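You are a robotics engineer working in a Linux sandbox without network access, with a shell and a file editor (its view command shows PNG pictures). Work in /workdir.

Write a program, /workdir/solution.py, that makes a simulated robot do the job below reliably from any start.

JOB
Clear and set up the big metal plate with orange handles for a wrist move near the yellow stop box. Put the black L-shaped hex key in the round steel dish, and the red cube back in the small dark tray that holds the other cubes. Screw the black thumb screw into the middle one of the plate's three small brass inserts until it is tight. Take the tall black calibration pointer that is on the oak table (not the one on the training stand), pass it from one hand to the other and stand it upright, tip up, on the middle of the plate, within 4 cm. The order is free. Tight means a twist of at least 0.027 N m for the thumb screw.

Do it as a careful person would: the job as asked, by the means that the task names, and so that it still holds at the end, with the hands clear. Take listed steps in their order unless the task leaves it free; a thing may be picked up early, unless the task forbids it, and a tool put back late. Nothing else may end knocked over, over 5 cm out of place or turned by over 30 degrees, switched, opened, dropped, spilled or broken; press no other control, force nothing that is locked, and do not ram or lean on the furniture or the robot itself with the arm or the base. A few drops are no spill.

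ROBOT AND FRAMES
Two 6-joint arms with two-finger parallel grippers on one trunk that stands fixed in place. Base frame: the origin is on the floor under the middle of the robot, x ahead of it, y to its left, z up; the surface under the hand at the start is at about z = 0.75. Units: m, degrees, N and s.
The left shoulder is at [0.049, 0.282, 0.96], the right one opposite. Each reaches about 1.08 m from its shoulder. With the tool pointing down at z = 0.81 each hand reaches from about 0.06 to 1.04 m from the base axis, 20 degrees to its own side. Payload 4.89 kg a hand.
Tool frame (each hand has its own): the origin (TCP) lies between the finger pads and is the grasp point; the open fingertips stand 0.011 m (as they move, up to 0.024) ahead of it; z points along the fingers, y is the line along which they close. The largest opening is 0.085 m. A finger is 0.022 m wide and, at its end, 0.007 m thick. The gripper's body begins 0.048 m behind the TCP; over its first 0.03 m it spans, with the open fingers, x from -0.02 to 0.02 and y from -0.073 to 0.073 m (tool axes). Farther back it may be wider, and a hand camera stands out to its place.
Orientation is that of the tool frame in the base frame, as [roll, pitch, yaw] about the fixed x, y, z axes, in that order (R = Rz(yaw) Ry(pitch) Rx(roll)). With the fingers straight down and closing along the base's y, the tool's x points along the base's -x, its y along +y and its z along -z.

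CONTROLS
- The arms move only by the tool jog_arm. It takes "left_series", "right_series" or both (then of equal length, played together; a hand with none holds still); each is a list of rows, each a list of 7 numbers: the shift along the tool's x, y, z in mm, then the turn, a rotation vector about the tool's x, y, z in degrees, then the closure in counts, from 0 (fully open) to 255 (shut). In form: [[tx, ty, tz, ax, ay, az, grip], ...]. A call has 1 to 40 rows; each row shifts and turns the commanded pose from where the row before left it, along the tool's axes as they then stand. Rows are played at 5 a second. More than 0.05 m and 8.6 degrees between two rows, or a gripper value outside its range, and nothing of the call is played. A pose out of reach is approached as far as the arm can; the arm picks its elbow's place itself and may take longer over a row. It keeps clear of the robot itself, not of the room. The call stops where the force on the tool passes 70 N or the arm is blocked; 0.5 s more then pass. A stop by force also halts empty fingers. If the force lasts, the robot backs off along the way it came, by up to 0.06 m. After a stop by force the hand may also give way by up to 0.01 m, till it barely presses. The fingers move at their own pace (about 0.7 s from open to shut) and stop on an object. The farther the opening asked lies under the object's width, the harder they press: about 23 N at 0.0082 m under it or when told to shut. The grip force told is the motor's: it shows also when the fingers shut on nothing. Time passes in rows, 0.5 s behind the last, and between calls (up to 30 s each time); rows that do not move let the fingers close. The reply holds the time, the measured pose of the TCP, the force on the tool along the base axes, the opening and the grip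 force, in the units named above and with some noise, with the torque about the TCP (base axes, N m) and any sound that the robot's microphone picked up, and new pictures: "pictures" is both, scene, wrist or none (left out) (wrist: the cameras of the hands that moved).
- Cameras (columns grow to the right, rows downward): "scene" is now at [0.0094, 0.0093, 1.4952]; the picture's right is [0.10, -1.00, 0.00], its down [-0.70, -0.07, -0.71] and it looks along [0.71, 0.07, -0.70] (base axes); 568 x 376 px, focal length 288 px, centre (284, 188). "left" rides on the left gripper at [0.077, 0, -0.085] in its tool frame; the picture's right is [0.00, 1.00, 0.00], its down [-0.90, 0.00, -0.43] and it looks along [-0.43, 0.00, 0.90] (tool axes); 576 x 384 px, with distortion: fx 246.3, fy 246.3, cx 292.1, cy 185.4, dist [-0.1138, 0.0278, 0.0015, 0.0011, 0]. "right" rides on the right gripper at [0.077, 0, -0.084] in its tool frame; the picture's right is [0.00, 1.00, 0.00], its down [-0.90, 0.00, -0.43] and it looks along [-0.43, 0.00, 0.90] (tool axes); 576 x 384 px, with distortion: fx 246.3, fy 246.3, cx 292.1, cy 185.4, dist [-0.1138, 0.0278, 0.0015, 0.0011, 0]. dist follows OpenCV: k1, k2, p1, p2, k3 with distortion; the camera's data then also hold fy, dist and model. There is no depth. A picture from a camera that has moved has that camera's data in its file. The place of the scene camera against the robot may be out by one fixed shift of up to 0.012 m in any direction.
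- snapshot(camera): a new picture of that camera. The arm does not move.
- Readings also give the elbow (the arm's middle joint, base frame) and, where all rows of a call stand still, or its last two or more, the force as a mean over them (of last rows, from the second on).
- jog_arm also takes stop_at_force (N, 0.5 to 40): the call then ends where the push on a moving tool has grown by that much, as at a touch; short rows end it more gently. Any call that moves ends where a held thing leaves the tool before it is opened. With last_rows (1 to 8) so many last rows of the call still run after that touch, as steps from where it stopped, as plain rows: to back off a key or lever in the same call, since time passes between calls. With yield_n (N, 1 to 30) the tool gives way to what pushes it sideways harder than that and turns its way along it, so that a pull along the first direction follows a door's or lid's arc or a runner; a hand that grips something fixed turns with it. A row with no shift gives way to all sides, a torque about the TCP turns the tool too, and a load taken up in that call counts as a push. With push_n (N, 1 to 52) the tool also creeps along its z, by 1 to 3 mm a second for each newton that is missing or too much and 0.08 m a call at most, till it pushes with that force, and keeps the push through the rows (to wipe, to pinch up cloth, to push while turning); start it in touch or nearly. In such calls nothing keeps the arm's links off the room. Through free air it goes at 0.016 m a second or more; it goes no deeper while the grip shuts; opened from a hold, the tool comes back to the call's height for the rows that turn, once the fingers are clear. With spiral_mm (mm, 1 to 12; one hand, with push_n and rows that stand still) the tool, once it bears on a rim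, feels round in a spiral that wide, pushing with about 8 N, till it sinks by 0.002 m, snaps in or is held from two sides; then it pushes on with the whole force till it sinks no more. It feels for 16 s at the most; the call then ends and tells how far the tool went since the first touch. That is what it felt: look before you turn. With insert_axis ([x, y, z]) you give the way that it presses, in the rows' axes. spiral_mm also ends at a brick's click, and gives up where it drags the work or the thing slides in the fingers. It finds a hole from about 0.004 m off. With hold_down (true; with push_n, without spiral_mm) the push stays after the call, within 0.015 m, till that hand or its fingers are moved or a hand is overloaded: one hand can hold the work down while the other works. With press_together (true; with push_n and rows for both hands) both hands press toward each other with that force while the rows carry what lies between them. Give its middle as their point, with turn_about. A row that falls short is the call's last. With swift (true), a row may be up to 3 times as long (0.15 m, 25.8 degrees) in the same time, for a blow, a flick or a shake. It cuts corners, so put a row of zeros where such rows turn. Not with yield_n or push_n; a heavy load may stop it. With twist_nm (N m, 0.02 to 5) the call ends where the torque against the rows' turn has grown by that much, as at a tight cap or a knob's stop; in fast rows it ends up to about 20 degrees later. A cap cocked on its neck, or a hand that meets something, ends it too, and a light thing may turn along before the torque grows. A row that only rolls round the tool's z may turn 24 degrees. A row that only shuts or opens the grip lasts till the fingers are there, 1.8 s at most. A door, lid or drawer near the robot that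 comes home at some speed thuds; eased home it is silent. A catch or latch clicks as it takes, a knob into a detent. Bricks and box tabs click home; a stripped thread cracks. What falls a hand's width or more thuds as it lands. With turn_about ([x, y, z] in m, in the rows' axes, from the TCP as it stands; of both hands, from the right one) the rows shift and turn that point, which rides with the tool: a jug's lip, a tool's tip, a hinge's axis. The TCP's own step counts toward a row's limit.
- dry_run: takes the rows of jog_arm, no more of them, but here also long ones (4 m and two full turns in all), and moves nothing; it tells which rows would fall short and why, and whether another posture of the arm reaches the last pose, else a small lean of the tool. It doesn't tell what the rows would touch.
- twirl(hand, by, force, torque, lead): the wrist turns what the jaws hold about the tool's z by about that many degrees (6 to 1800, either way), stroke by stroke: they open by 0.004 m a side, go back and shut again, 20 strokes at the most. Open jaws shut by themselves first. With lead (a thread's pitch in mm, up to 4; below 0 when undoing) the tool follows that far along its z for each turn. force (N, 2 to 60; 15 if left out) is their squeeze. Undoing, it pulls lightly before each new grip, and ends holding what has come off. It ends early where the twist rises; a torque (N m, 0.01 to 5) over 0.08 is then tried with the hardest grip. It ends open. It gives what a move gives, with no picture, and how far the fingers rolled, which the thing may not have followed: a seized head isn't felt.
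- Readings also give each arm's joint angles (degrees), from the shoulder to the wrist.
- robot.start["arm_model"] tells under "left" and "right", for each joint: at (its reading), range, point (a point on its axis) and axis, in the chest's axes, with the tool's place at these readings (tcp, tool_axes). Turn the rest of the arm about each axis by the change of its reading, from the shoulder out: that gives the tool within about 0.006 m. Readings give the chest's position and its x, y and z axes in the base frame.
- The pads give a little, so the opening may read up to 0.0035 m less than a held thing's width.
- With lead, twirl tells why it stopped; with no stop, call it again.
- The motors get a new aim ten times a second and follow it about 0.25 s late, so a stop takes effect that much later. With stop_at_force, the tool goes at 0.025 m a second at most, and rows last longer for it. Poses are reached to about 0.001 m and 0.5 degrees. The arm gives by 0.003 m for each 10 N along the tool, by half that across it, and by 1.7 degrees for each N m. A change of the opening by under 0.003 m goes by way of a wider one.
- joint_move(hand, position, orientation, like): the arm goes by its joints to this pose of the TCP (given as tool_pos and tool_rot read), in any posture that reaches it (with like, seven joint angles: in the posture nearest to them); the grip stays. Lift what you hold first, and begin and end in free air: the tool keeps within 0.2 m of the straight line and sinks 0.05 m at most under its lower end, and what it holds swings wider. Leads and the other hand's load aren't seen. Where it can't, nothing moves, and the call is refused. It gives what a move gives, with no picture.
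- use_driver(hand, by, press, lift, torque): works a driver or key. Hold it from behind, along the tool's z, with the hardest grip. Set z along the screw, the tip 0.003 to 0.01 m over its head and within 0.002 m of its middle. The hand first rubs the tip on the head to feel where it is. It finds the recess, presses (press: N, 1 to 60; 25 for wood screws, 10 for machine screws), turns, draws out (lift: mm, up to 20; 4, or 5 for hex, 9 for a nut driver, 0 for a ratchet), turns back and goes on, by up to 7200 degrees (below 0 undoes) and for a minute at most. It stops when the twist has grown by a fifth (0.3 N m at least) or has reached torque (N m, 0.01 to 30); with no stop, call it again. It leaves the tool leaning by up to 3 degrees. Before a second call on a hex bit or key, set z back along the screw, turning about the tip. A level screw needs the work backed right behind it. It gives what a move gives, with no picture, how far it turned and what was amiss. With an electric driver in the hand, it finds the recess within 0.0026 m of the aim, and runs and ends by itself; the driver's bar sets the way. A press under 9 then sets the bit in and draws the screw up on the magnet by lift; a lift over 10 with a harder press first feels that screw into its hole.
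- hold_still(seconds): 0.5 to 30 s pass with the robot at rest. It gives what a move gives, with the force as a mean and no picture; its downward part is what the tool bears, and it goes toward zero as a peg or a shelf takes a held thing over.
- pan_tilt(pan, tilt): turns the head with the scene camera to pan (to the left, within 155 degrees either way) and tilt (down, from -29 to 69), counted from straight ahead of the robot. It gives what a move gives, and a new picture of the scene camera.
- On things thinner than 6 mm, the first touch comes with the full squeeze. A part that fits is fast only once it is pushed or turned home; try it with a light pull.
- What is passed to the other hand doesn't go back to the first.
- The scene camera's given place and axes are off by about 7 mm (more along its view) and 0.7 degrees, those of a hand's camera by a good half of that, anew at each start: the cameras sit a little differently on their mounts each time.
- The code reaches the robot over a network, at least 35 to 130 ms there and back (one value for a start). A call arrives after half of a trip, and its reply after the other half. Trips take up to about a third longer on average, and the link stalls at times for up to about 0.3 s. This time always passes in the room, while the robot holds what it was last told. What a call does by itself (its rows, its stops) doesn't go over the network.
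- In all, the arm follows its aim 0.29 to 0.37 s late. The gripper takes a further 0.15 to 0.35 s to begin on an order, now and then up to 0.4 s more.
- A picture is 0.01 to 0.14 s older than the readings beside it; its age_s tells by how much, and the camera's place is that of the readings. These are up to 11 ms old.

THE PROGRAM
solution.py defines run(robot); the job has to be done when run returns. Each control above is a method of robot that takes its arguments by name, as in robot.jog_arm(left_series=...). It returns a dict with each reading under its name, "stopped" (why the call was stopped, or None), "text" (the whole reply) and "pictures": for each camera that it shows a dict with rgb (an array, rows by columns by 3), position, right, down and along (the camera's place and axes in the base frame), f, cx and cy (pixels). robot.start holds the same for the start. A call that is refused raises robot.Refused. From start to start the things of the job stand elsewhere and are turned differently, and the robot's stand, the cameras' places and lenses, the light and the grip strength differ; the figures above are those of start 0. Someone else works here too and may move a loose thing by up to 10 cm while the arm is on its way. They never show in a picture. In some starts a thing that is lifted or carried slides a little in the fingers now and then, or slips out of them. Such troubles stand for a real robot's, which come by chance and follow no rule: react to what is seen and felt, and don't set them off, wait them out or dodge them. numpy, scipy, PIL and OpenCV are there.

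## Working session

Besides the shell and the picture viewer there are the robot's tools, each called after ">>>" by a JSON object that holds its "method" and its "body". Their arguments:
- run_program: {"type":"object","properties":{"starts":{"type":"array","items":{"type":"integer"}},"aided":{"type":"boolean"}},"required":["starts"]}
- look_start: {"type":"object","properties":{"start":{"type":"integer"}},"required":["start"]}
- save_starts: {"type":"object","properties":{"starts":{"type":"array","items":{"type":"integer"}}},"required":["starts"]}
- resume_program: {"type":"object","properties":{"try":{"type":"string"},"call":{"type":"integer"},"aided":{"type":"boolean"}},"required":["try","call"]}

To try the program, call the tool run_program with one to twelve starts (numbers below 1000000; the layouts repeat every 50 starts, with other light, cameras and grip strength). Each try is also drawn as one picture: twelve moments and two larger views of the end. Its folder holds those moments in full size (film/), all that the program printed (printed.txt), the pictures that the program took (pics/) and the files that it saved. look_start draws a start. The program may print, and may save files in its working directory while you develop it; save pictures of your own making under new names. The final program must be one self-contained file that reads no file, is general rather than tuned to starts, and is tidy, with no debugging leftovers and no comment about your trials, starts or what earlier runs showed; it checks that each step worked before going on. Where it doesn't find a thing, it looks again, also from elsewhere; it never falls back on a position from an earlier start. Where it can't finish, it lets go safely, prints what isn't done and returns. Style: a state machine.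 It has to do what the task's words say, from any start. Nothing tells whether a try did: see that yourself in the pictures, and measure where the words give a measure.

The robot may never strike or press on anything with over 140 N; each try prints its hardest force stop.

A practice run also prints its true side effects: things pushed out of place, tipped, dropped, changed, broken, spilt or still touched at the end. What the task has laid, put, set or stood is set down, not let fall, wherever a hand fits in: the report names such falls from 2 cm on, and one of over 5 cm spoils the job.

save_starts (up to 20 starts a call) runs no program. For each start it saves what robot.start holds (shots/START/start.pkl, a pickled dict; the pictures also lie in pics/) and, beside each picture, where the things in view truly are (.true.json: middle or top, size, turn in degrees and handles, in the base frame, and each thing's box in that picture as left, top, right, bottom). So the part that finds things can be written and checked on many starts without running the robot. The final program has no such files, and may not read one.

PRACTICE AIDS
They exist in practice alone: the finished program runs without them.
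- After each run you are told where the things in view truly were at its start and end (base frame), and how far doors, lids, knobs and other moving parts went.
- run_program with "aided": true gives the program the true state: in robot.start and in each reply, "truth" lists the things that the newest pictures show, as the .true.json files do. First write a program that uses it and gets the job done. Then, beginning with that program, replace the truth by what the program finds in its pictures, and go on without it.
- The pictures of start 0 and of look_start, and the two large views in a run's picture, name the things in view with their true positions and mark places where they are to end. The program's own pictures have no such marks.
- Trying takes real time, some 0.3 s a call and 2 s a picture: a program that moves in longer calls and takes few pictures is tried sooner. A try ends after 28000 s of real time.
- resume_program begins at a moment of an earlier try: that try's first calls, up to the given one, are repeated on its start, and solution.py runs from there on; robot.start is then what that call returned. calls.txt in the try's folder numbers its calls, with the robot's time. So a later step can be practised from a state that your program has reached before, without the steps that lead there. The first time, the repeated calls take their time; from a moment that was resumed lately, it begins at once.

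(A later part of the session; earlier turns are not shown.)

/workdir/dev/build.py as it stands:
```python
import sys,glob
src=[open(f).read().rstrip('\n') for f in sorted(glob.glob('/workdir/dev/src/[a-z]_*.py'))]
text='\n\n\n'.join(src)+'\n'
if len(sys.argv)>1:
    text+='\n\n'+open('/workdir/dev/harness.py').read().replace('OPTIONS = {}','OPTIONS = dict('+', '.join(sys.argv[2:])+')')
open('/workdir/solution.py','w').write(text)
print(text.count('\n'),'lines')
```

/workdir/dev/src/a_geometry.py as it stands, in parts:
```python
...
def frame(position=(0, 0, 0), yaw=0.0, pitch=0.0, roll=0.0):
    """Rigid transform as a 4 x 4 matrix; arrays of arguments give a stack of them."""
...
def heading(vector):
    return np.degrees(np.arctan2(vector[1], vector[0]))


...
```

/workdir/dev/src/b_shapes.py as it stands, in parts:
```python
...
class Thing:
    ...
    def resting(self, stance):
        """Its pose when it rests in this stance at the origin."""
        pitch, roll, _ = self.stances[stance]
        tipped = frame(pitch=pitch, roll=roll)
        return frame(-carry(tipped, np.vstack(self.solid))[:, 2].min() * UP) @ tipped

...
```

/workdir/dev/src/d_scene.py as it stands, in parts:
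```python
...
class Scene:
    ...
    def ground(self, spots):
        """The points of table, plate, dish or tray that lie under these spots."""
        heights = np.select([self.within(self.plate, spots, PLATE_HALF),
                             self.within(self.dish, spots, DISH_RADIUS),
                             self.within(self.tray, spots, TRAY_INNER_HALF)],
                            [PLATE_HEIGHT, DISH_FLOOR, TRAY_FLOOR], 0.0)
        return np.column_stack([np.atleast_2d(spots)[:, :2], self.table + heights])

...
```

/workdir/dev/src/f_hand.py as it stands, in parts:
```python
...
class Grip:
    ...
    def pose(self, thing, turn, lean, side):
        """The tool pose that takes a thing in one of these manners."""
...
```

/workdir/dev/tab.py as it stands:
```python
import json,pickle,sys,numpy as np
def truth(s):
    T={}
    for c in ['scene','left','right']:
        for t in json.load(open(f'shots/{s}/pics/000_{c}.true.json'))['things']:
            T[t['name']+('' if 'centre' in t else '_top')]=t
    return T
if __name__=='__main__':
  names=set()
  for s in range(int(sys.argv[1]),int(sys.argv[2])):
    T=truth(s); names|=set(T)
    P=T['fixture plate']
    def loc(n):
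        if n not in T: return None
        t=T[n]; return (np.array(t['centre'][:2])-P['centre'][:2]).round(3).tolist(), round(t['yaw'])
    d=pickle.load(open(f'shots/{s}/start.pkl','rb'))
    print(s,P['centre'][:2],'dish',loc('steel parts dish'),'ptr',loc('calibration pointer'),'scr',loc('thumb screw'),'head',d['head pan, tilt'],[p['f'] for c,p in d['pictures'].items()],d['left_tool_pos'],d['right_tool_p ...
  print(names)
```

```bash
cd /workdir/dev; sed -n 1,300p src/g_job.py
```

```text
# ------------------------------------------------------------------------------------- looking

CLOSE, WIDE = 0.19, 0.28   # distances from which a hand looks at things
INSERT_VIEWS = [(0, 0, 0.14), (-90, 0, 0.14), (-150, -20, 0.16), (-90, 25, 0.16), (0, 30, 0.15),
                (90, 0, 0.14)]   # yaw (of the left hand), lean, distance


class Lookout:
    """Finds things: from afar with the head's camera, and from close by with a hand's."""

    def __init__(self, link, scene, hands):
        self.link, self.scene, self.hands = link, scene, hands
        self.head_correction = np.eye(4)

    def head_view(self, pan=0, tilt=50):
        for hand in self.hands:
            hand.park()
        picture = self.link.call("pan_tilt", pan=pan, tilt=tilt)["pictures"]["scene"]
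        return View(picture, self.head_correction @ camera_pose(picture))

    def hand_view(self, point, distance):
        """Looks at a point from as nearly straight above as a hand can."""
        options = []
        for hand in [hand for hand in self.hands if hand.held] or self.hands:
            outward = heading(point - hand.arm.base)
            for turn, lean in itertools.product(range(-135, 136, 45), (0, 15, 30, 45, -15, -30, -45)):
                offset = [0.045, 0, distance / np.cos(np.radians(lean))]
                pose = hand.unwound(aimed(point, outward + turn, lean, offset))
                cost = 0.004 * abs(lean) + 0.0003 * abs(pose[3] - hand.pose[3]) + 0.1 * hand.parked
                options.append((cost + 0.1 * norm(point - hand.arm.base), (hand, pose)))
        posts = self.scene.posts([hand.held for hand in self.hands])
        best = cheapest(options, lambda option: squeeze(option[0].room([option[1]], posts)))
        if best is None:
            raise Setback("no room to look")
        hand, pose = best
        hand.travel(pose, None if hand.held else FULL_OPENING)
        return hand.view()

    def sight_inserts(self, hand):
        """Sightings of the plate's brass rings from several sides."""
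        plate, sightings = self.scene.plate, []
        for yaw, lean, distance in INSERT_VIEWS:
            pose = aimed(self.scene.insert, yaw * hand.arm.sign, lean, [0.01, 0, distance])
            if hand.room([pose], self.scene.posts())[0] < 0.005:
                continue
            hand.travel(pose, FULL_OPENING)
            view = hand.view()
            if not sightings:
                middle = find_insert_row(view, plate.pose)
                if middle is None:
                    continue
                plate.pose = frame(middle - self.scene.insert) @ plate.pose
            for number in (-1, 0, 1):
                pixel = find_ring(view, self.scene.insert + number * INSERT_SPACING * plate.pose[:3, 1])
                if pixel is not None:
                    sightings.append((hand.side, view, number, pixel))
        return sightings

    def calibrate(self):
        """Fixes the plate's pose and the cameras' errors by the row of inserts."""
        plate, rough = self.scene.plate, self.scene.plate.pose
        sightings = [sighting for hand in self.hands for sighting in self.sight_inserts(hand)]
        sides = [hand.side for hand in self.hands]
        if min(sum(sighting[0] == side for sighting in sightings) for side in sides) < 6:
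            raise Setback("too few sightings of the inserts")
        corrections, middle, yaw, errors = adjust(sightings, sides, self.scene.insert, heading(rough[:, 0]))
        if np.percentile(errors, 70) > 1.2:
            raise Setback("the sightings of the inserts disagree")
        for hand in self.hands:
            hand.mount = hand.mount @ corrections[hand.side]
        plate.pose = frame(middle, yaw) @ frame(-INSERT_ROW)
        self.head_correction = plate.pose @ inverse(rough)

    def leads(self, thing):
        """Yields whenever there is a new idea of where a thing is, searching ever more widely."""
        scene = self.scene
        if thing.pose is not None:
            last = scene.ground(thing.position)[0]
            yield
            thing.pose = None
            if scene.spot(self.hand_view(last, WIDE), thing, last, 0.3, afar=True):
                yield
        thing.pose = None
        if scene.spot(self.head_view(), thing, scene.plate.position, 0.8, afar=True):
            yield
        for row, x in enumerate((-0.56, -0.34, -0.12, 0.1)):
            for y in (-0.45, -0.2, 0.05, 0.3)[::(-1) ** row]:
                thing.pose = None
                spot = scene.ground(carry(scene.plate.pose, [x, y, 0]))[0]
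                try:
                    view = self.hand_view(spot, WIDE - 0.04)
                except Setback:
                    continue
                if scene.spot(view, thing, spot, 0.22):
                    yield

    def locate(self, thing):
        """Finds a thing and confirms it in the middle of a close view, which is returned."""
        for _ in self.leads(thing):
            for _ in range(2):
                centre = np.vstack(thing.parts()).mean(axis=0)
                before, view = thing.position, self.hand_view(centre, CLOSE)
                if not self.scene.spot(view, thing, before, 0.13):
                    break
                if norm((thing.position - before)[:2]) < 0.035:
                    return view
        thing.pose = None
        raise Setback(f"the {thing.name} is nowhere to be seen")


# ------------------------------------------------------------------------------- state machine

HANDS_APART = 0.06      # along the pointer, while both hands hold it
HIGHEST_GIVING = 0.054  # a hand that holds it higher up leaves too little for the other
APART = 0.14            # from how far back one hand comes up to the other
LIFT = 0.055            # how high a thing is taken up before it is carried off
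ALL_YAWS = range(0, 360, 20)
TRAY_SLOTS = grid((-0.019, 0.019), (-0.038, 0, 0.038))
THREAD_PITCH = 0.7      # mm
TWIRL_TORQUE, FINAL_TORQUE = 0.06, 0.08   # N m
MOST_TRIES = 20         # picks and setbacks for one thing

State = enum.Enum("State", "SURVEY CALIBRATE MAP CHOOSE FIND PICK HAND_OVER PLACE SEAT TIGHTEN "
                           "SET_ASIDE RECOVER FINISH DONE")


class Job:
    """Each state is the method of its name, which returns the next state."""

    def __init__(self, robot):
        self.link, self.scene = Link(robot), Scene()
        self.hands = left, right = [Hand(self.link, self.scene, side) for side in ("left", "right")]
        left.other, right.other = right, left
        self.lookout = Lookout(self.link, self.scene, self.hands)
        scene = self.scene
        self.homes = {scene.key: scene.dish, scene.cube: scene.tray}
        self.todo = [scene.key, scene.cube, scene.pointer, scene.screw]
        self.to_check = [scene.key, scene.cube, scene.pointer]
        self.tries = dict.fromkeys(scene.things, 0)
        self.thing, self.hand = scene.plate, left
        self.overview = None      # the head's first view
        self.receiver = None      # the hand that the pointer has been passed to
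        self.set_down = set()     # things last left at their goal by a hand
        self.slots = []           # (how taken it looks, place in the tray's frame)
        self.taken_slots = []     # places in the tray where the cube did not go down

    def run(self):
        state = State.SURVEY
        while state is not State.DONE:
            try:
                state = getattr(self, state.name.lower())()
            except Setback as setback:
                print(f"{state.name}: {setback}")
                self.tries[self.thing] += 1
                state = State.RECOVER

    # The states.

    def survey(self):
        """Finds the plate with the head's camera."""
        for pan, tilt in ((0, 50), (0, 38), (20, 45), (-20, 45))[self.tries[self.thing]:]:
            self.overview = self.lookout.head_view(pan, tilt)
            if self.scene.spot(self.overview, self.scene.plate, 0.75 * compass(pan), 0.7):
                return State.CALIBRATE
        return State.FINISH

    def calibrate(self):
        self.lookout.calibrate()
        return State.MAP

    def map(self):
        """Finds all loose things, so that every move can keep clear of them."""
        scene, view = self.scene, self.overview
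        view.stand_at(self.lookout.head_correction @ view.pose)
        for thing in (scene.tray, scene.pointer, scene.dish, scene.cube, scene.screw, scene.key):
            scene.spot(view, thing, scene.plate.position, 0.8, afar=True)
        for self.thing in (scene.pointer, scene.dish, scene.tray, scene.screw, scene.cube, scene.key):
            try:
                self.lookout.locate(self.thing)
            except Setback as setback:
                print(f"MAP: {setback}")
        return State.CHOOSE

    def choose(self):
        """Takes up the next thing. At the end, what was set down is looked at once more."""
        if self.due() is None:
            self.todo += [thing for thing in self.to_check if thing not in self.todo]
            self.to_check = []
        if self.due() is None:
            return State.FINISH
        self.thing = self.due()
        return State.FIND

    def find(self):
        """Looks where the thing is now, which also checks the step before."""
        thing = self.thing
        self.locate_home()
        self.lookout.locate(thing)
        if not self.at_goal():
            self.set_down.discard(thing)
        elif thing is self.scene.screw:
            return State.TIGHTEN
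        elif thing in self.set_down or self.tries[thing] >= MOST_TRIES - 2:
            self.todo.remove(thing)
            return State.CHOOSE
        return State.PICK if thing is self.due() else State.CHOOSE

    def pick(self):
        self.tries[self.thing] += 1
        grip = self.approach(*self.means())
        hand = self.hand
        hand.take(self.thing, grip)
        hand.way_out = raised(hand.pose, LIFT)
        hand.play(steps([hand.pose, raised(hand.pose, 0.015)], 0.005), rest=0)
        hand.withdraw()
        return self.onward()

    def hand_over(self):
        """The other hand takes the pointer higher up, from the far side, in mid-air."""
        scene, giver, taker, pointer = self.scene, self.hand, self.hand.other, self.thing
        side = np.sign(giver.carrying_lean)
        opening, posts = (HIGH_GRIP.width + HIGH_GRIP.spare) / 1000, scene.posts([pointer])
        spots = scene.ground(grid(np.arange(0.4, 0.85, 0.08), np.arange(-0.24, 0.25, 0.08)))
        options = [(height + 0.3 * norm(spot[:2] - giver.pose[:2]) + 0.0005 * abs(turn),
                    raised(giver.resting(spot, turn - 90 * giver.arm.sign * side), height))
                   for spot in spots for turn in range(-60, 61, 20) for height in (0.07, 0.11, 0.15)]

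        def taking(giving):
            point = carry(tool_frame(giving) @ giver.hold, (giver.held_at[2] + HANDS_APART) * UP)
            return aimed(point, giving[3] + 90 * (1 + side), HIGH_GRIP.leans[0], np.zeros(3))

        def surcharge(giving):
            pose, left_off = taking(giving), backed(giving, APART)
            return (squeeze(giver.room([giving], posts))
                    + squeeze(giver.room([left_off], posts, opening, empty=True))
                    + squeeze(taker.room([pose], posts, opening, other=left_off))
                    + squeeze(taker.room([backed(pose, APART)], posts, opening, other=giving))
                    + 0.3 * (not scene.is_free(scene.ground(pose)[0], pointer)))

        giving = cheapest(options, surcharge)
        if giving is None:
            return State.SET_ASIDE
        giver.travel(giving)
        giver.settle()
        giver.inspect()
        if giver.held_at[2] > HIGHEST_GIVING:
            return State.SET_ASIDE
        pose = taking(giver.pose)
        taker.travel(backed(pose, APART), opening, alone=False)
        taker.way_out = taker.pose
        taker.move(backed(pose, 0.07))
        taker.settle()
        if taker.feel(pose, stride=0.005, force=4):
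            raise Setback("the second hand met something")
        taker.take(pointer, HIGH_GRIP)
        taker.way_out, self.hand = None, taker
        giver.let_go(APART)
        taker.check_hold()
        self.receiver = taker
        giver.park()
        return State.PLACE

    def place(self):
        """Sets the key, the cube or the pointer down at its goal."""
        scene, hand, thing = self.scene, self.hand, self.thing
        if thing is scene.cube:
            square = heading(scene.tray.pose[:, 0]) + hand.pose[3] - heading(thing.pose[:, 0])
            options = []
            for (cost, slot), turn in itertools.product(self.slots, range(0, 360, 90)):
                closing = np.abs(compass(square + turn + 90) @ scene.tray.pose[:3, :2])
                outward = np.sign(slot) * (0.003 * closing - 0.0015)   # leaves room for the inner finger
                spot = carry(scene.tray.pose, [*(slot + outward), TRAY_FLOOR])
                cost += 3 * sum(norm(spot - taken) < 0.02 for taken in self.taken_slots)
                options.append((cost, hand.resting(spot, square + turn)))
        else:
            goal = scene.dish if thing is scene.key else scene.plate
            options = [(0, hand.resting(scene.ground(goal.position)[0], yaw)) for yaw in ALL_YAWS]
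        pose = self.plan_landing(options)
        if pose is None:
            return State.SET_ASIDE
        if self.lower(pose, self.homes.get(thing)) * 1000 > hand.grip.slide:
            self.set_down.discard(thing)
            self.taken_slots.append(scene.ground(thing.position)[0])
            raise Setback(f"the {thing.name} came down on something")
        self.set_down.add(thing)
        hand.let_go()
        return State.FIND

    def seat(self):
        """Stands the screw in the mouth of the middle insert."""
        hand = self.hand
        pose = self.plan_landing([(0, hand.resting(self.scene.insert, yaw)) for yaw in ALL_YAWS])
        if pose is None:
            return State.SET_ASIDE
        if self.lower(pose, stride=0.001) * 1000 > hand.grip.slide + 3:
            raise Setback("something lies on the insert")
        hand.play([], rest=3, push_n=5, spiral_mm=4, insert_axis=(-hand.tool[2, :3]).tolist())
        seated, places = raised(hand.pose, -0.001), []
        for turn in (0, 180, 90, 270):
            hand.play([shifted(seated, 0.0015 * compass(turn))], rest=3)
```

```bash
cd /workdir/dev; sed -n 300,560p src/g_job.py; cat harness.py
```

```text
            hand.play([shifted(seated, 0.0015 * compass(turn))], rest=3)
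            places.append(hand.tool[:2, 3])
        hand.move(raised(seated, 0.0007))
        if np.ptp(places, axis=0).max() > 0.0012:
            raise Setback("the screw's tip has not found the hole")
        hand.let_go()
        return State.TIGHTEN

    def tighten(self):
        """Turns the screw till it is tight, and feels that its knob is all the way down."""
        scene, screw = self.scene, self.thing
        screw.stance, screw.pose = "upright", frame(scene.insert) @ screw.resting("upright")
        self.approach(self.hands, [TWIRLING_GRIP], fixed=True)
        hand = self.hand
        ready = hand.pose
        for number in range(9):
            stopped = self.link.call("twirl", hand=hand.side, by=1500, lead=THREAD_PITCH, torque=TWIRL_TORQUE)["stopped"]
            hand.resume()
            hand.open_to(0.04)
            ready[2] = max(hand.pose[2], ready[2] - 0.003, scene.insert[2] + 0.029)
            hand.play(steps([hand.pose, ready], 0.03), rest=2)
            hand.settle()
            if number == 0 and self.comes_loose():
                return State.SEAT
            if stopped and self.resists_turning() and self.knob_height(ready) < SCREWED_IN_HEIGHT + 0.0025:
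                self.todo.remove(screw)
                hand.withdraw()
                return State.CHOOSE
        raise Setback("the screw does not get tight")

    def set_aside(self):
        """Sets the thing down on a free spot, to be taken again in another way or left there."""
        hand = self.hand
        spots = carry(self.scene.plate.pose, np.pad(grid(np.arange(-0.55, 0.1, 0.07), np.arange(-0.3, 0.35, 0.07)), ((0, 0), (0, 1))))
        spots = [spot for spot in self.scene.ground(spots) if self.scene.is_free(spot, self.thing)]
        options = [(0.2 * norm(spot[:2] - hand.pose[:2]) + 0.5 * norm(spot[:2] - [0.6, 0]), hand.resting(spot, yaw))
                   for spot in spots for yaw in range(0, 360, 45)]
        hands, grips = self.means()

        def awkwardness(pose):
            landed = copy.copy(self.thing)
            landed.pose = tool_frame(pose) @ hand.hold
            return 2 * (self.plan_grip(hands, [grip for grip in grips if grip.cost < 1], landed) is None)

        pose = self.plan_landing(options, awkwardness)
        if pose is None:
            raise Setback(f"no room to set the {self.thing.name} down")
        self.lower(pose)
        hand.let_go()
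        return State.FIND

    def recover(self):
        """Gets the hands into the open, and goes on with what they hold or starts the step anew."""
        for hand in sorted(self.hands, key=lambda hand: hand is self.hand):
            hand.shunned += [] if hand.goal is None else [tool_frame(hand.goal)]
            hand.withdraw()
        if self.thing is self.scene.plate:
            return State.SURVEY if self.tries[self.thing] < 4 else State.FINISH
        if not self.hand.held:
            lost = self.thing.pose is None or self.tries[self.thing] > MOST_TRIES
            return State.CHOOSE if lost else State.FIND
        if self.tries[self.thing] > MOST_TRIES + 3:
            return State.FINISH
        if self.tries[self.thing] > MOST_TRIES:
            return State.SET_ASIDE
        self.locate_home()
        return self.onward()

    def finish(self):
        """Leaves the hands empty and clear, and tells what is not done."""
        for hand in sorted(self.hands, key=lambda hand: not hand.held):
            try:
                if hand.held:
                    hand.feel(raised(hand.pose, self.scene.table - hand.pose[2]))
                    hand.let_go()
                hand.park()
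            except Setback as setback:
                print(f"FINISH: {setback}")
        print("Not done: " + ", ".join(thing.name for thing in self.todo) if self.todo else "All done.")
        return State.DONE

    # Steps that the states share.

    def due(self):
        """The thing to work on; one that keeps failing waits till the others are done."""
        hopeful = [thing for thing in self.todo if self.tries[thing] < MOST_TRIES]
        return min(hopeful, key=lambda thing: self.tries[thing] // 7, default=None)

    def means(self):
        """The hands and the grips that may take the thing."""
        grips = GRIPS[self.thing.name, self.thing.stance]
        if self.thing is self.scene.pointer and self.receiver:
            return [self.receiver], [HIGH_GRIP, TOP_GRIP] if self.thing.stance == "upright" else grips
        return self.hands, grips

    def onward(self):
        """The state that follows for the thing in the hand."""
        if self.thing.stance in ("lying", "head down"):
            return State.SET_ASIDE
        if self.thing is self.scene.screw:
            return State.SEAT
        if self.thing is self.scene.pointer and not self.receiver:
            return State.HAND_OVER if self.hand.held_at[2] < HIGHEST_GIVING else State.SET_ASIDE
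        return State.PLACE

    def at_goal(self):
        scene, thing = self.scene, self.thing
        if thing is scene.key:
            return scene.within(scene.dish, np.vstack(thing.parts()), DISH_RADIUS - 0.004).all()
        if thing.propped:
            return False
        if thing is scene.cube:
            return scene.within(scene.tray, thing.position, TRAY_INNER_HALF - 0.011)[0]
        if thing is scene.pointer:
            return self.receiver and thing.stance == "upright" and scene.within(scene.plate, thing.position, 0.03)[0]
        return thing.stance == "upright" and norm((thing.position - scene.insert)[:2]) < 0.004

    def locate_home(self):
        """Finds the dish or tray that the thing goes into, and sees which slots look free."""
        home = self.homes.get(self.thing)
        if home:
            view = self.lookout.locate(home)
            if home is self.scene.tray:
                tops = carry(home.pose, np.pad(TRAY_SLOTS, ((0, 0), (0, 1)), constant_values=TRAY_FLOOR + CUBE_SIDE))
                self.slots = [(2 * colourfulness(view, top) + 0.5 * (slot[1] == 0), slot) for top, slot in zip(tops, TRAY_SLOTS)]

    def plan_grip(self, hands, grips, thing):
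        """The best (hand, grip, manner) for taking a thing as it lies, or None."""
        posts, floor = self.scene.posts([self.thing]), self.scene.ground(thing.position)[0, 2]
        places = np.array([thing.position, self.homes.get(self.thing, thing).position])
        options = []
        for hand, grip in itertools.product(hands, grips):
            reaches = (places - hand.arm.base)[:, :2]
            cost = grip.cost + 0.05 * hand.parked + norm(reaches, axis=1).max() ** 3
            for manner in grip.manners():
                *_, yaw, lean = grip.pose(thing, *manner)
                options.append((cost + 0.003 * (abs(lean) - min(grip.leans))
                                + 0.0005 * abs(wrap(yaw - heading(reaches[0]))), (hand, grip, manner)))

        def surcharge(option):
            hand, grip, manner = option
            pose, opening = grip.pose(thing, *manner), (grip.width + grip.spare) / 1000
            poses = [backed(pose, distance) for distance in (0, 0.025, 0.06, HOVER)]
            return squeeze(hand.room(poses + [raised(pose, LIFT)], posts, opening, floor, empty=True))

        return cheapest(options, surcharge)

    def approach(self, hands, grips, fixed=False):
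        """Brings the best placed hand's fingers round the thing, watching that it stays put."""
        thing, planned = self.thing, self.thing.pose
        plan = self.plan_grip(hands, grips, thing)
        if plan is None:
            raise Setback(f"no room to take the {thing.name}")
        hand, grip, manner = plan
        self.hand = hand

        def watched():
            if not self.scene.track(hand.view(), thing):
                raise Setback(f"the {thing.name} is no longer where it was")
            if fixed:
                thing.pose = planned
            return grip.pose(thing, *manner)

        hand.travel(backed(grip.pose(thing, *manner), HOVER), (grip.width + grip.spare) / 1000)
        hand.way_out = hand.pose
        hand.move(backed(watched(), 0.045))
        hand.settle()
        if hand.feel(backed(watched(), 0.005 * grip.on_ground), stride=0.004):
            raise Setback(f"the fingers met something on the way to the {thing.name}")
        pose = watched()
        if grip.on_ground:
            hand.feel(raised(pose, -0.008))
            hand.move(raised(hand.pose, -0.001))
        else:
            hand.move(np.append(pose[:2], hand.pose[2:]))
            hand.settle()
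        return grip

    def plan_landing(self, options, awkwardness=None):
        """The best of some (cost, tool pose) pairs for setting the load down, or None."""
        scene, hand = self.scene, self.hand
        posts = scene.posts([self.thing, scene.tray] if self.thing is scene.cube else [self.thing])
        opening = (hand.grip.width + hand.grip.release) / 1000

        def surcharge(pose):
            floor = scene.ground(carry(tool_frame(pose) @ hand.hold, self.thing.middle))[0, 2]
            poses = [pose, raised(pose, 0.025), raised(pose, LIFT), backed(pose, 0.05), backed(pose, HOVER)]
            cost = squeeze(hand.room(poses, posts, opening, floor))
            return cost + awkwardness(pose) if awkwardness and cost < np.inf else cost

        options = [(cost + 0.0006 * abs(hand.unwound(pose)[3] - hand.pose[3]), pose) for cost, pose in options]
        return cheapest(options, surcharge)

    def lower(self, pose, home=None, stride=0.002):
        """Carries the load over a pose and lowers it till it touches; gives how far above that is."""
        hand = self.hand
        hand.travel(raised(pose, LIFT))
        hand.way_out = hand.pose
        for height in (0.018, -0.008):
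            if home:
                before = home.pose
                if not self.scene.track(hand.view(), home):
                    raise Setback(f"the {home.name} is no longer where it was")
                pose = tool_pose(home.pose @ inverse(before) @ tool_frame(pose))
                hand.move(np.array([*pose[:2], hand.pose[2], *pose[3:]]))
            hand.settle()
            if home and height < 0:
                self.set_down.add(self.thing)
            if hand.feel(raised(pose, height), stride if height < 0 else 0.003):
                return hand.pose[2] - pose[2]
        raise Setback(f"the {self.thing.name} found no ground")

    def comes_loose(self):
        """Pulls lightly at the screw. If its thread has not caught, the hand is left holding it."""
        hand, start = self.hand, self.hand.pose
        hand.take(self.thing, TWIRLING_GRIP)
        if not hand.feel(raised(start, 0.006), stride=0.001, force=4):
            hand.withdraw()
            return True
        hand.held = None
        hand.open_to(0.04)
        hand.move(start)
        hand.settle()
        return False

    def resists_turning(self):
        """Gives the screw a last firm turn; tells whether the twist rose to the final torque."""
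        hand, start = self.hand, self.hand.pose
        hand.open_to(0)
        turned = start - [0, 0, 0, 40, 0]
        stopped = hand.play(steps([start, turned], 0.03, turn=1.2), twist_nm=FINAL_TORQUE)["stopped"]
        hand.open_to(0.04)
        hand.move(start)
        return bool(stopped)

    def knob_height(self, ready):
        """Touches the top of the knob with shut fingers, and comes back."""
        hand = self.hand
        above = np.array([*ready[:2], self.scene.insert[2] + 0.036 + finger_reach(0), *ready[3:]])
        hand.move(above)
        hand.open_to(0)
        hand.feel(raised(above, -0.02), stride=0.001)
        height = hand.tool[2, 3] - finger_reach(0) - self.scene.insert[2]
        hand.move(above)
        hand.open_to(0.04)
        hand.move(ready)
        return height


def run(robot):
    Job(robot).run()
# ---- development harness
import pickle, time, traceback
OPTIONS = {}
NAMES={'plate':'fixture plate','dish':'steel parts dish','tray':'cube tray','hex key':'hex key','red cube':'red practice cube','thumb screw':'thumb screw','pointer':'calibration pointer'}
np.set_printoptions(precision=4,suppress=True,linewidth=200)
def run(robot):
    out=open('log.txt','w'); PICS=[]; G={'truth':[], 'state':'', 'job':None, 'dropped':{}}
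    def log(*a):
        J=G['job']; t=J.link.readings.get('t',0) if J else 0
        print(f'{t:7.1f}',*a,file=out,flush=True)
    def true(thing):
        for t in G['truth']:
            if t['name']==NAMES[thing.name] and 'centre' in t: return np.array(t['centre'])
    def err(thing):
        c=true(thing)
        if c is None or thing.pose is None: return f'true {c}'
        pts=np.vstack(thing.solid) if thing.name not in('plate','dish') else np.zeros((1,3))
        if thing.name=='tray': pts=thing.solid[0]
        e=carry(thing.pose,(pts.min(0)+pts.max(0))/2)
        return f'at {e} yaw {heading(thing.pose[:,1])-90:.0f} {thing.stance}{" PROPPED"*thing.propped} err {((e-c)*1000).round(1)}'
    call=Link.call
    def logged_call(self,control,**a):
        r=call(self,control,**a)
        if r.get('pictures'):
            G['truth']=r.get('truth') or []
            for cam,c in r['pictures'].items():
                PICS.append((G['state'],cam,c,{k:v for k,v in r.items() if k!='pictures'}))
        side=a.get('hand') or ('left' if 'left_series' in a else 'right')
        rows=len(a.get(side+'_series',[])); opts={k:v for k,v in a.items() if 'series' not in k and k not in('pictures','insert_axis')}
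        T=frame(r[side+'_tool_pos'],*r[side+'_tool_rot'][::-1])
        log('   ',control,side[0],rows,opts or '',tool_pose(T),'w',r[side+'_gripper_width'],'F',r[side+'_force'],('STOP '+str(r['stopped'])) if r.get('stopped') else '',f'pic#{len(PICS)-1}' if r.get('pictures') else '', ('SOUND '+str(r['sound'])) if r.get('sound') else '')
        if control=='twirl' or 'spiral_mm' in a or 'twist_nm' in a: log('      TEXT',[l for l in r['text'].split('\n') if not l.startswith(('left_','right_','chest','head','truth'))])
        return r
    Link.call=logged_call
    def watch(name):
        f=getattr(Scene,name)
        def g(self,view,thing,*a,**k):
            t0=time.process_time(); ok=f(self,view,thing,*a,**k)
            log(' ',name,thing.name,'OK' if ok else 'NO',f'{SCORE[0]:.2f}',err(thing),f'cpu {time.process_time()-t0:.1f}')
            if PICS: PICS[-1][3].setdefault('fits',[]).append((thing.name,ok,None if thing.pose is None else thing.pose.copy(),thing.stance,view.pose.copy(),[np.array(c) for c in view.covers]))
            SCORE[0]=0
            return ok
        setattr(Scene,name,g)
    SCORE=[0]; f0=fit
    def fit2(*a,**k):
        r=f0(*a,**k); SCORE[0]=max(SCORE[0],r[1]); return r
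    globals()['fit']=fit2
    watch('spot'); watch('track')
    for st in State:
        n=st.name.lower()
        if hasattr(Job,n):
            def wrapstate(f,n=n):
                def g(self):
                    G['state']=n+' '+self.thing.name; log('STATE',n.upper(),self.thing.name)
                    try: return f(self)
                    except Setback as s: log('SETBACK',n,s); raise
                return g
            setattr(Job,n,wrapstate(getattr(Job,n)))
    def trace(cls,n):
        f=getattr(cls,n)
        def g(self,*a,**k):
            r=f(self,*a,**k); log(' ',n,'->',r); return r
        setattr(cls,n,g)
    for n in ('lower','comes_loose','resists_turning','knob_height'):
        if hasattr(Job,n): trace(Job,n)
    insp=Hand.inspect
    def insp2(self):
        SCORE[0]=0; insp(self); t=self.held; log('  inspect',t.name,f'{SCORE[0]:.2f}','held_at',self.held_at,'axis',t.pose[:3,2],err(t))
        PICS[-1][3].setdefault('fits',[]).append((t.name,True,t.pose.copy(),t.stance,self.tool@self.mount,[carry(self.tool,p) for p in finger_parts(self.reading('gripper_width'))+[PALM]])); SCORE[0]=0
    Hand.inspect=insp2
    cal=Lookout.calibrate
    def cal2(self):
        cal(self); log('  calibrated: plate',self.scene.plate.position,heading(self.scene.plate.pose[:,0]),'insert',self.scene.insert,[t.get('top',t.get('centre')) for t in G['truth'] if 'middle threaded' in t['name']])
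    Lookout.calibrate=cal2
    lh=Job.locate_home
    def lh2(self):
        lh(self)
        if self.thing is self.scene.cube: log('  slots',[(round(float(c),2),s.tolist()) for c,s in self.slots])
    Job.locate_home=lh2
    travel=Hand.travel
    def travel2(self,goal,*a,**k):
        t=self.held
        if t and t.name in OPTIONS.get('drop',()) and G['dropped'].get(t.name,0)==OPTIONS.get('at',0) :
            G['dropped'][t.name]=99; log('INDUCED DROP',t.name)
            mid=self.pose+OPTIONS.get('share',0.3)*(self.near(goal)-self.pose); mid[2]=max(self.pose[2],goal[2]); travel(self,mid,*a,**k)
            self.link.call('jog_arm',pictures='none',**{self.side+'_series':[[0]*6+[0]]*3}); self.link.call('jog_arm',pictures='none',**{self.side+'_series':[[0]*6+[255]]*5})
        elif t: G['dropped'][t.name]=G['dropped'].get(t.name,0)+1
        return travel(self,goal,*a,**k)
    Hand.travel=travel2
    J=G['job']=Job(robot)
    if 'only' in OPTIONS:
        J.todo=[t for t in J.todo if t.name in OPTIONS['only']]; J.to_check=[t for t in J.to_check if t in J.todo]
    if OPTIONS.get('notwirl'):
        def tighten(self): self.todo.remove(self.thing); return State.CHOOSE
        Job.tighten=tighten
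    try: J.run()
    except Exception:
        log(traceback.format_exc()); print(traceback.format_exc()[-600:])
    finally:
        log('END cpu',time.process_time())
        for e in PICS: e[2]['rgb']=cv2.imencode('.png',e[2]['rgb'])[1]
        pickle.dump(PICS,open('log.pkl','wb'))
```

```bash
cd /workdir/dev; cat mock.py; python3 build.py; time python3 mock.py 46 47 1 0.02 2>&1 | tail -40
```

```text
import pickle,json,sys,time,glob,collections
exec('\n'.join(open(f).read() for f in sorted(glob.glob('/workdir/dev/src/[a-z]_*.py'))))
from tab import truth
import os; os.chdir('/workdir')
np.set_printoptions(precision=3,suppress=True,linewidth=170)
NAMES={'plate':'fixture plate','dish':'steel parts dish','tray':'cube tray','hex key':'hex key','red cube':'red practice cube','thumb screw':'thumb screw','pointer':'calibration pointer'}
class Mock:
    class Refused(Exception): pass
    def __init__(s,n,seed,move,drop):
        s.start=pickle.load(open(f'shots/{n}/start.pkl','rb')); s.W=W=Scene(); T=truth(n); s.rng=np.random.default_rng(seed); s.move,s.drop=move,drop
        P=np.array([*T['fixture plate']['centre'][:2],.75]); W.plate.pose=frame(P)
        def put(t,xy,yaw): t.pose=frame(W.ground(np.array(xy))[0],yaw)@t.resting('upright')
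        put(W.key,P[:2]+[-.052,-.16],-90); put(W.cube,P[:2]+[-.057,0],0); put(W.screw,P[:2]+[-.457,.03],0)
        put(W.pointer,T.get('calibration pointer',{'centre':P+[-.53,-.22,0]})['centre'][:2],20); put(W.tray,P[:2]+[-.345,.195],0); put(W.dish,T.get('steel parts dish',{'centre':P+[-.43,-.33,0]})['centre'][:2],0)
        s.T={h:frame(s.start[h+'_tool_pos'],*s.start[h+'_tool_rot'][::-1]) for h in('left','right')}; s.w={h:.085 for h in s.T}; s.held={h:None for h in s.T}; s.t=0; s.calls=s.pics=0; s.turns=0; s.log=[]
    def reply(s,stopped=None,pics=()):
        r={'stopped':stopped,'pictures':{p:s.start['pictures'][p] for p in pics}}; s.calls+=1; s.pics+=len(pics); s.t+=0.6
        for h,T in s.T.items():
            r[h+'_tool_pos']=T[:3,3].copy(); r[h+'_tool_rot']=Rotation.from_matrix(T[:3,:3]).as_euler('xyz',degrees=True); r[h+'_gripper_width']=s.w[h]
        return r
    def scatter(s,t,radius,stance,turn):
        for _ in range(200):
            p=s.W.ground(t.position+s.rng.uniform(0.3,1)*radius*compass(s.rng.uniform(0,360)))[0]
            pose=frame(p,s.rng.uniform(0,360) if turn else heading(t.pose[:,0]))@t.resting(stance); pts=carry(pose,np.vstack(t.solid)); posts=s.W.posts([t])
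            if gaps(pts,posts[posts[:,-1]>p[2]+.002]).min()>0.008 and np.ptp(s.W.ground(pts)[:,2])==0 and s.W.in_work_area(pts).all(): t.pose,t.stance=pose,stance; return
            radius*=1.01
    def rest(s,t):
        up=t.pose[2,:3]; t.stance=max(t.stances,key=lambda k:t.resting(k)[2,:3]@up)
    def jog_arm(s,pictures=None,stop_at_force=None,twist_nm=None,left_series=None,right_series=None,**kw):
        h='left' if left_series else 'right'; rows=left_series or right_series; assert 1<=len(rows)<=40
        if stop_at_force==4 and len(rows)>6 and max(norm(r[:3]) for r in rows)>15: s.log.append('TIGHT')
        if twist_nm: return s.reply('twist')
        for r in rows:
            assert norm(r[:3])<=50 and norm(r[3:6])<=8.6,r
            D=np.eye(4); D[:3,3]=np.array(r[:3])/1000; D[:3,:3]=Rotation.from_rotvec(r[3:6],degrees=True).as_matrix(); old=s.T[h]; s.T[h]=T=old@D; s.t+=.2
            w=.085*(1-r[6]/255); H=s.held[h]
            if H and w>H[2]+.002:
                s.held[h]=None; s.rest(H[0]); H=None
            if not H:
                for t,wd in ((s.W.key,.0055),(s.W.cube,.03),(s.W.screw,.0234),(s.W.pointer,.0144)):
                    pts=np.vstack([np.linspace(p[:len(p)//2].mean(0),p[len(p)//2:].mean(0),25) for p in (t.seen if t is not s.W.pointer else [t.seen[1][:40]])]); q=carry(inverse(T)@t.pose,pts)
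                    if w<wd<=s.w[h] and ((abs(q[:,0])<.016)&(abs(q[:,1])<.008)&(q[:,2]<.0305)&(q[:,2]>-.02)).any(): H=s.held[h]=(t,inverse(T)@t.pose,wd)
            s.w[h]=max(w,H[2]) if H else w
            if H and H[0] is s.W.screw and s.turns and stop_at_force and T[2,3]>old[2,3]: s.T[h]=old; return s.reply('force')
            pts=np.vstack(H[0].solid)@H[1][:3,:3].T+H[1][:3,3] if H else np.vstack(finger_parts(s.w[h])); pts=carry(T,pts)
            depth=(s.W.ground(pts)[:,2]-pts[:,2]).max()
            if s.turns and s.w[h]<.01 and norm((T[:3,3]-s.W.insert)[:2])<.01: depth+=.022
            if stop_at_force and depth>0 and T[2,3]<old[2,3]:
                T[2,3]+=depth
                if H: H[0].pose=T@H[1]
                return s.reply('force')
            if depth>.002 and not(H and H[0] is s.W.key and 0): s.log.append(f'GROUND {depth:.3f}')
            if H: H[0].pose=T@H[1]
            if H and not s.held['left' if h=='right' else 'right'] and norm(r[:3])>8 and s.rng.random()<s.drop:
                s.held[h]=None; s.w[h]=0; s.scatter(H[0],.08,s.rng.choice(list(H[0].stances)),True); s.log.append(f'drop {H[0].name} {H[0].stance} {H[0].position}'); return s.reply('left the tool')
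        r=s.reply(pics=[h] if pictures=='wrist' else [])
        if len(rows)==4 and s.held[h] and s.held[h][0] is s.W.screw and norm(rows[0][:3])<3.1: r[h+'_tool_pos'][:2]=s.spot
        elif 'push_n' in kw: s.spot=s.T[h][:2,3].copy()
        return r
    def pan_tilt(s,**k): return s.reply(pics=['scene'])
    def hold_still(s,seconds): s.t+=seconds; return s.reply()
    def twirl(s,**k): s.turns+=1; s.t+=60; return s.reply('twist' if s.turns>3 else None)
def trial(n,seed=0,move=0,drop=0,verbose=False):
    M=Mock(n,seed,move,drop); true={t.name:t for t in M.W.things}
    if move:
        for t in (M.W.key,M.W.cube,M.W.screw,M.W.pointer): M.scatter(t,.1,'upright',seed%2)
    def spot(self,view,t,near,radius,afar=False):
        if norm((true[t.name].position-near)[:2])>radius: return False
        t.pose,t.stance=true[t.name].pose.copy(),true[t.name].stance; return True
    Hand.inspect=lambda self:None; Scene.spot=spot; Scene.track=lambda self,view,t: spot(self,view,t,t.position,.01)
    globals()['View']=lambda *a:type('V',(),{'pose':np.eye(4),'stand_at':lambda *a:0})(); globals()['colourfulness']=lambda v,top:0.0 if carry(inverse(true['tray'].pose),top)[:2]@[1,-1]<-.05 else .6
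    def cal(self):
        for hand in self.hands:
            k=0
            for yaw,lean,d in INSERT_VIEWS:
                pose=aimed(self.scene.insert,yaw*hand.arm.sign,lean,[0.01,0,d])
                if hand.room([pose],self.scene.posts())[0]>=.005: hand.travel(pose); k+=1
            if k<5: M.log.append(f'cal {hand.side} {k}')
    Lookout.calibrate=cal
    J=Job(M); globals()['print']=lambda *a:M.log.append(' '.join(map(str,a)))
    take=Hand.take; let=Hand.let_go
    def tk(self,t,g): M.log.append(f'{self.side[0]}:{t.name[-5:]} {self.pose[3]:.0f}/{self.pose[4]:.0f}'+('*' if g.cost>.5 else '')); return take(self,t,g)
    def lg(self,*a): M.log.append(f'>{self.pose[3]:.0f}/{self.pose[4]:.0f}'); return let(self,*a)
    Hand.take,Hand.let_go=tk,lg; t0=time.time()
    try: J.run()
    finally: Hand.take,Hand.let_go=take,let; del globals()['print']; print(n,seed,f't={M.t:.0f} calls={M.calls} pics={M.pics} cpu={time.time()-t0:.0f}',' | '.join(M.log))
if __name__=='__main__':
    a=sys.argv
    for n in range(int(a[1]),int(a[2])): trial(n%20,n,int(a[3]),float(a[4]))
1592 lines
6 46 t=422 calls=240 pics=59 cpu=52 r:x key -0/25* | drop hex key upright [ 0.617 -0.083  0.753] | SET_ASIDE: the hex key slipped out of the right hand | r:x key 0/0 | >0/0 | r: cube -0/12 | >90/12 | r:inter 50/-55 | l:inter -70/42 | >-70/-55 | drop pointer upright [ 0.971 -0.085  0.782] | PLACE: the pointer slipped out of the left hand | l:inter -40/42 | drop pointer upright [ 0.928 -0.108  0.782] | PICK: the pointer slipped out of the left hand | l:inter -33/42 | >-40/42 | l:screw -60/0 | drop thumb screw head down [0.593 0.014 0.756] | SEAT: the thumb screw slipped out of the left hand | l:screw -90/-45 | >-45/45 | r:screw 15/0 | SET_ASIDE: no room to set the thumb screw down | SET_ASIDE: no room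 to set the thumb screw down | SET_ASIDE: no room to set the thumb screw down | SET_ASIDE: no room to set the thumb screw down | SET_ASIDE: no room to set the thumb screw down | SET_ASIDE: no room to set the thumb screw down | SET_ASIDE: no room to set the thumb screw down | SET_ASIDE: no room to set the thumb screw down | SET_ASIDE: no room to set the thumb screw down | SET_ASIDE: no room to set the thumb screw down | SET_ASIDE: no room to set the thumb screw down | SET_ASIDE: no room to set the thumb screw down | SET_ASIDE: no room to set the thumb screw down | SET_ASIDE: no room to set the thumb screw down | SET_ASIDE: no room to set the thumb screw down | SET_ASIDE: no room to set the thumb screw down | SET_ASIDE: no room to set the thumb screw down | SET_ASIDE: no room to set the thumb screw down | SET_ASIDE: no room to set the thumb screw down | SET_ASIDE: no room to set the thumb screw down | >15/0 | Not done: thumb screw
real	0m52.367s
user	0m50.292s
sys	0m1.554s
```

```bash
cd /workdir/dev; python3 - <<'E'
s=open('mock.py').read()
s=s.replace("""t.stance=max(t.stances,key=lambda k:t.resting(k)[2,:3]@up)
""","""t.stance=max(t.stances,key=lambda k:t.resting(k)[2,:3]@up)
        if t is s.W.screw and abs(up[2])<.5: t.stance='lying'; t.pose=frame(s.W.ground(t.position)[0],heading(t.pose[:,2]))@t.resting('lying')
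""")
open('mock.py','w').write(s)
E
(python3 mock.py 46 47 1 0.02 2>&1 | tail -4); python3 build.py dev notwirl=1; nproc; free -g
```

```text
6 46 t=733 calls=294 pics=67 cpu=13 r:x key -0/25* | drop hex key upright [ 0.617 -0.083  0.753] | SET_ASIDE: the hex key slipped out of the right hand | r:x key 0/0 | >0/0 | r: cube -0/12 | >90/12 | r:inter 50/-55 | l:inter -70/42 | >-70/-55 | drop pointer upright [ 0.971 -0.085  0.782] | PLACE: the pointer slipped out of the left hand | l:inter -40/42 | drop pointer upright [ 0.928 -0.108  0.782] | PICK: the pointer slipped out of the left hand | l:inter -33/42 | >-40/42 | l:screw -60/0 | drop thumb screw head down [0.593 0.014 0.756] | SEAT: the thumb screw slipped out of the left hand | l:screw -90/-45 | >-45/45 | r:screw -45/-35 | >-20/55 | r:screw 45/0 | All done.
1696 lines
2
               total        used        free      shared  buff/cache   available
Mem:               3           0           3           0           0           3
Swap:              0           0           0
```

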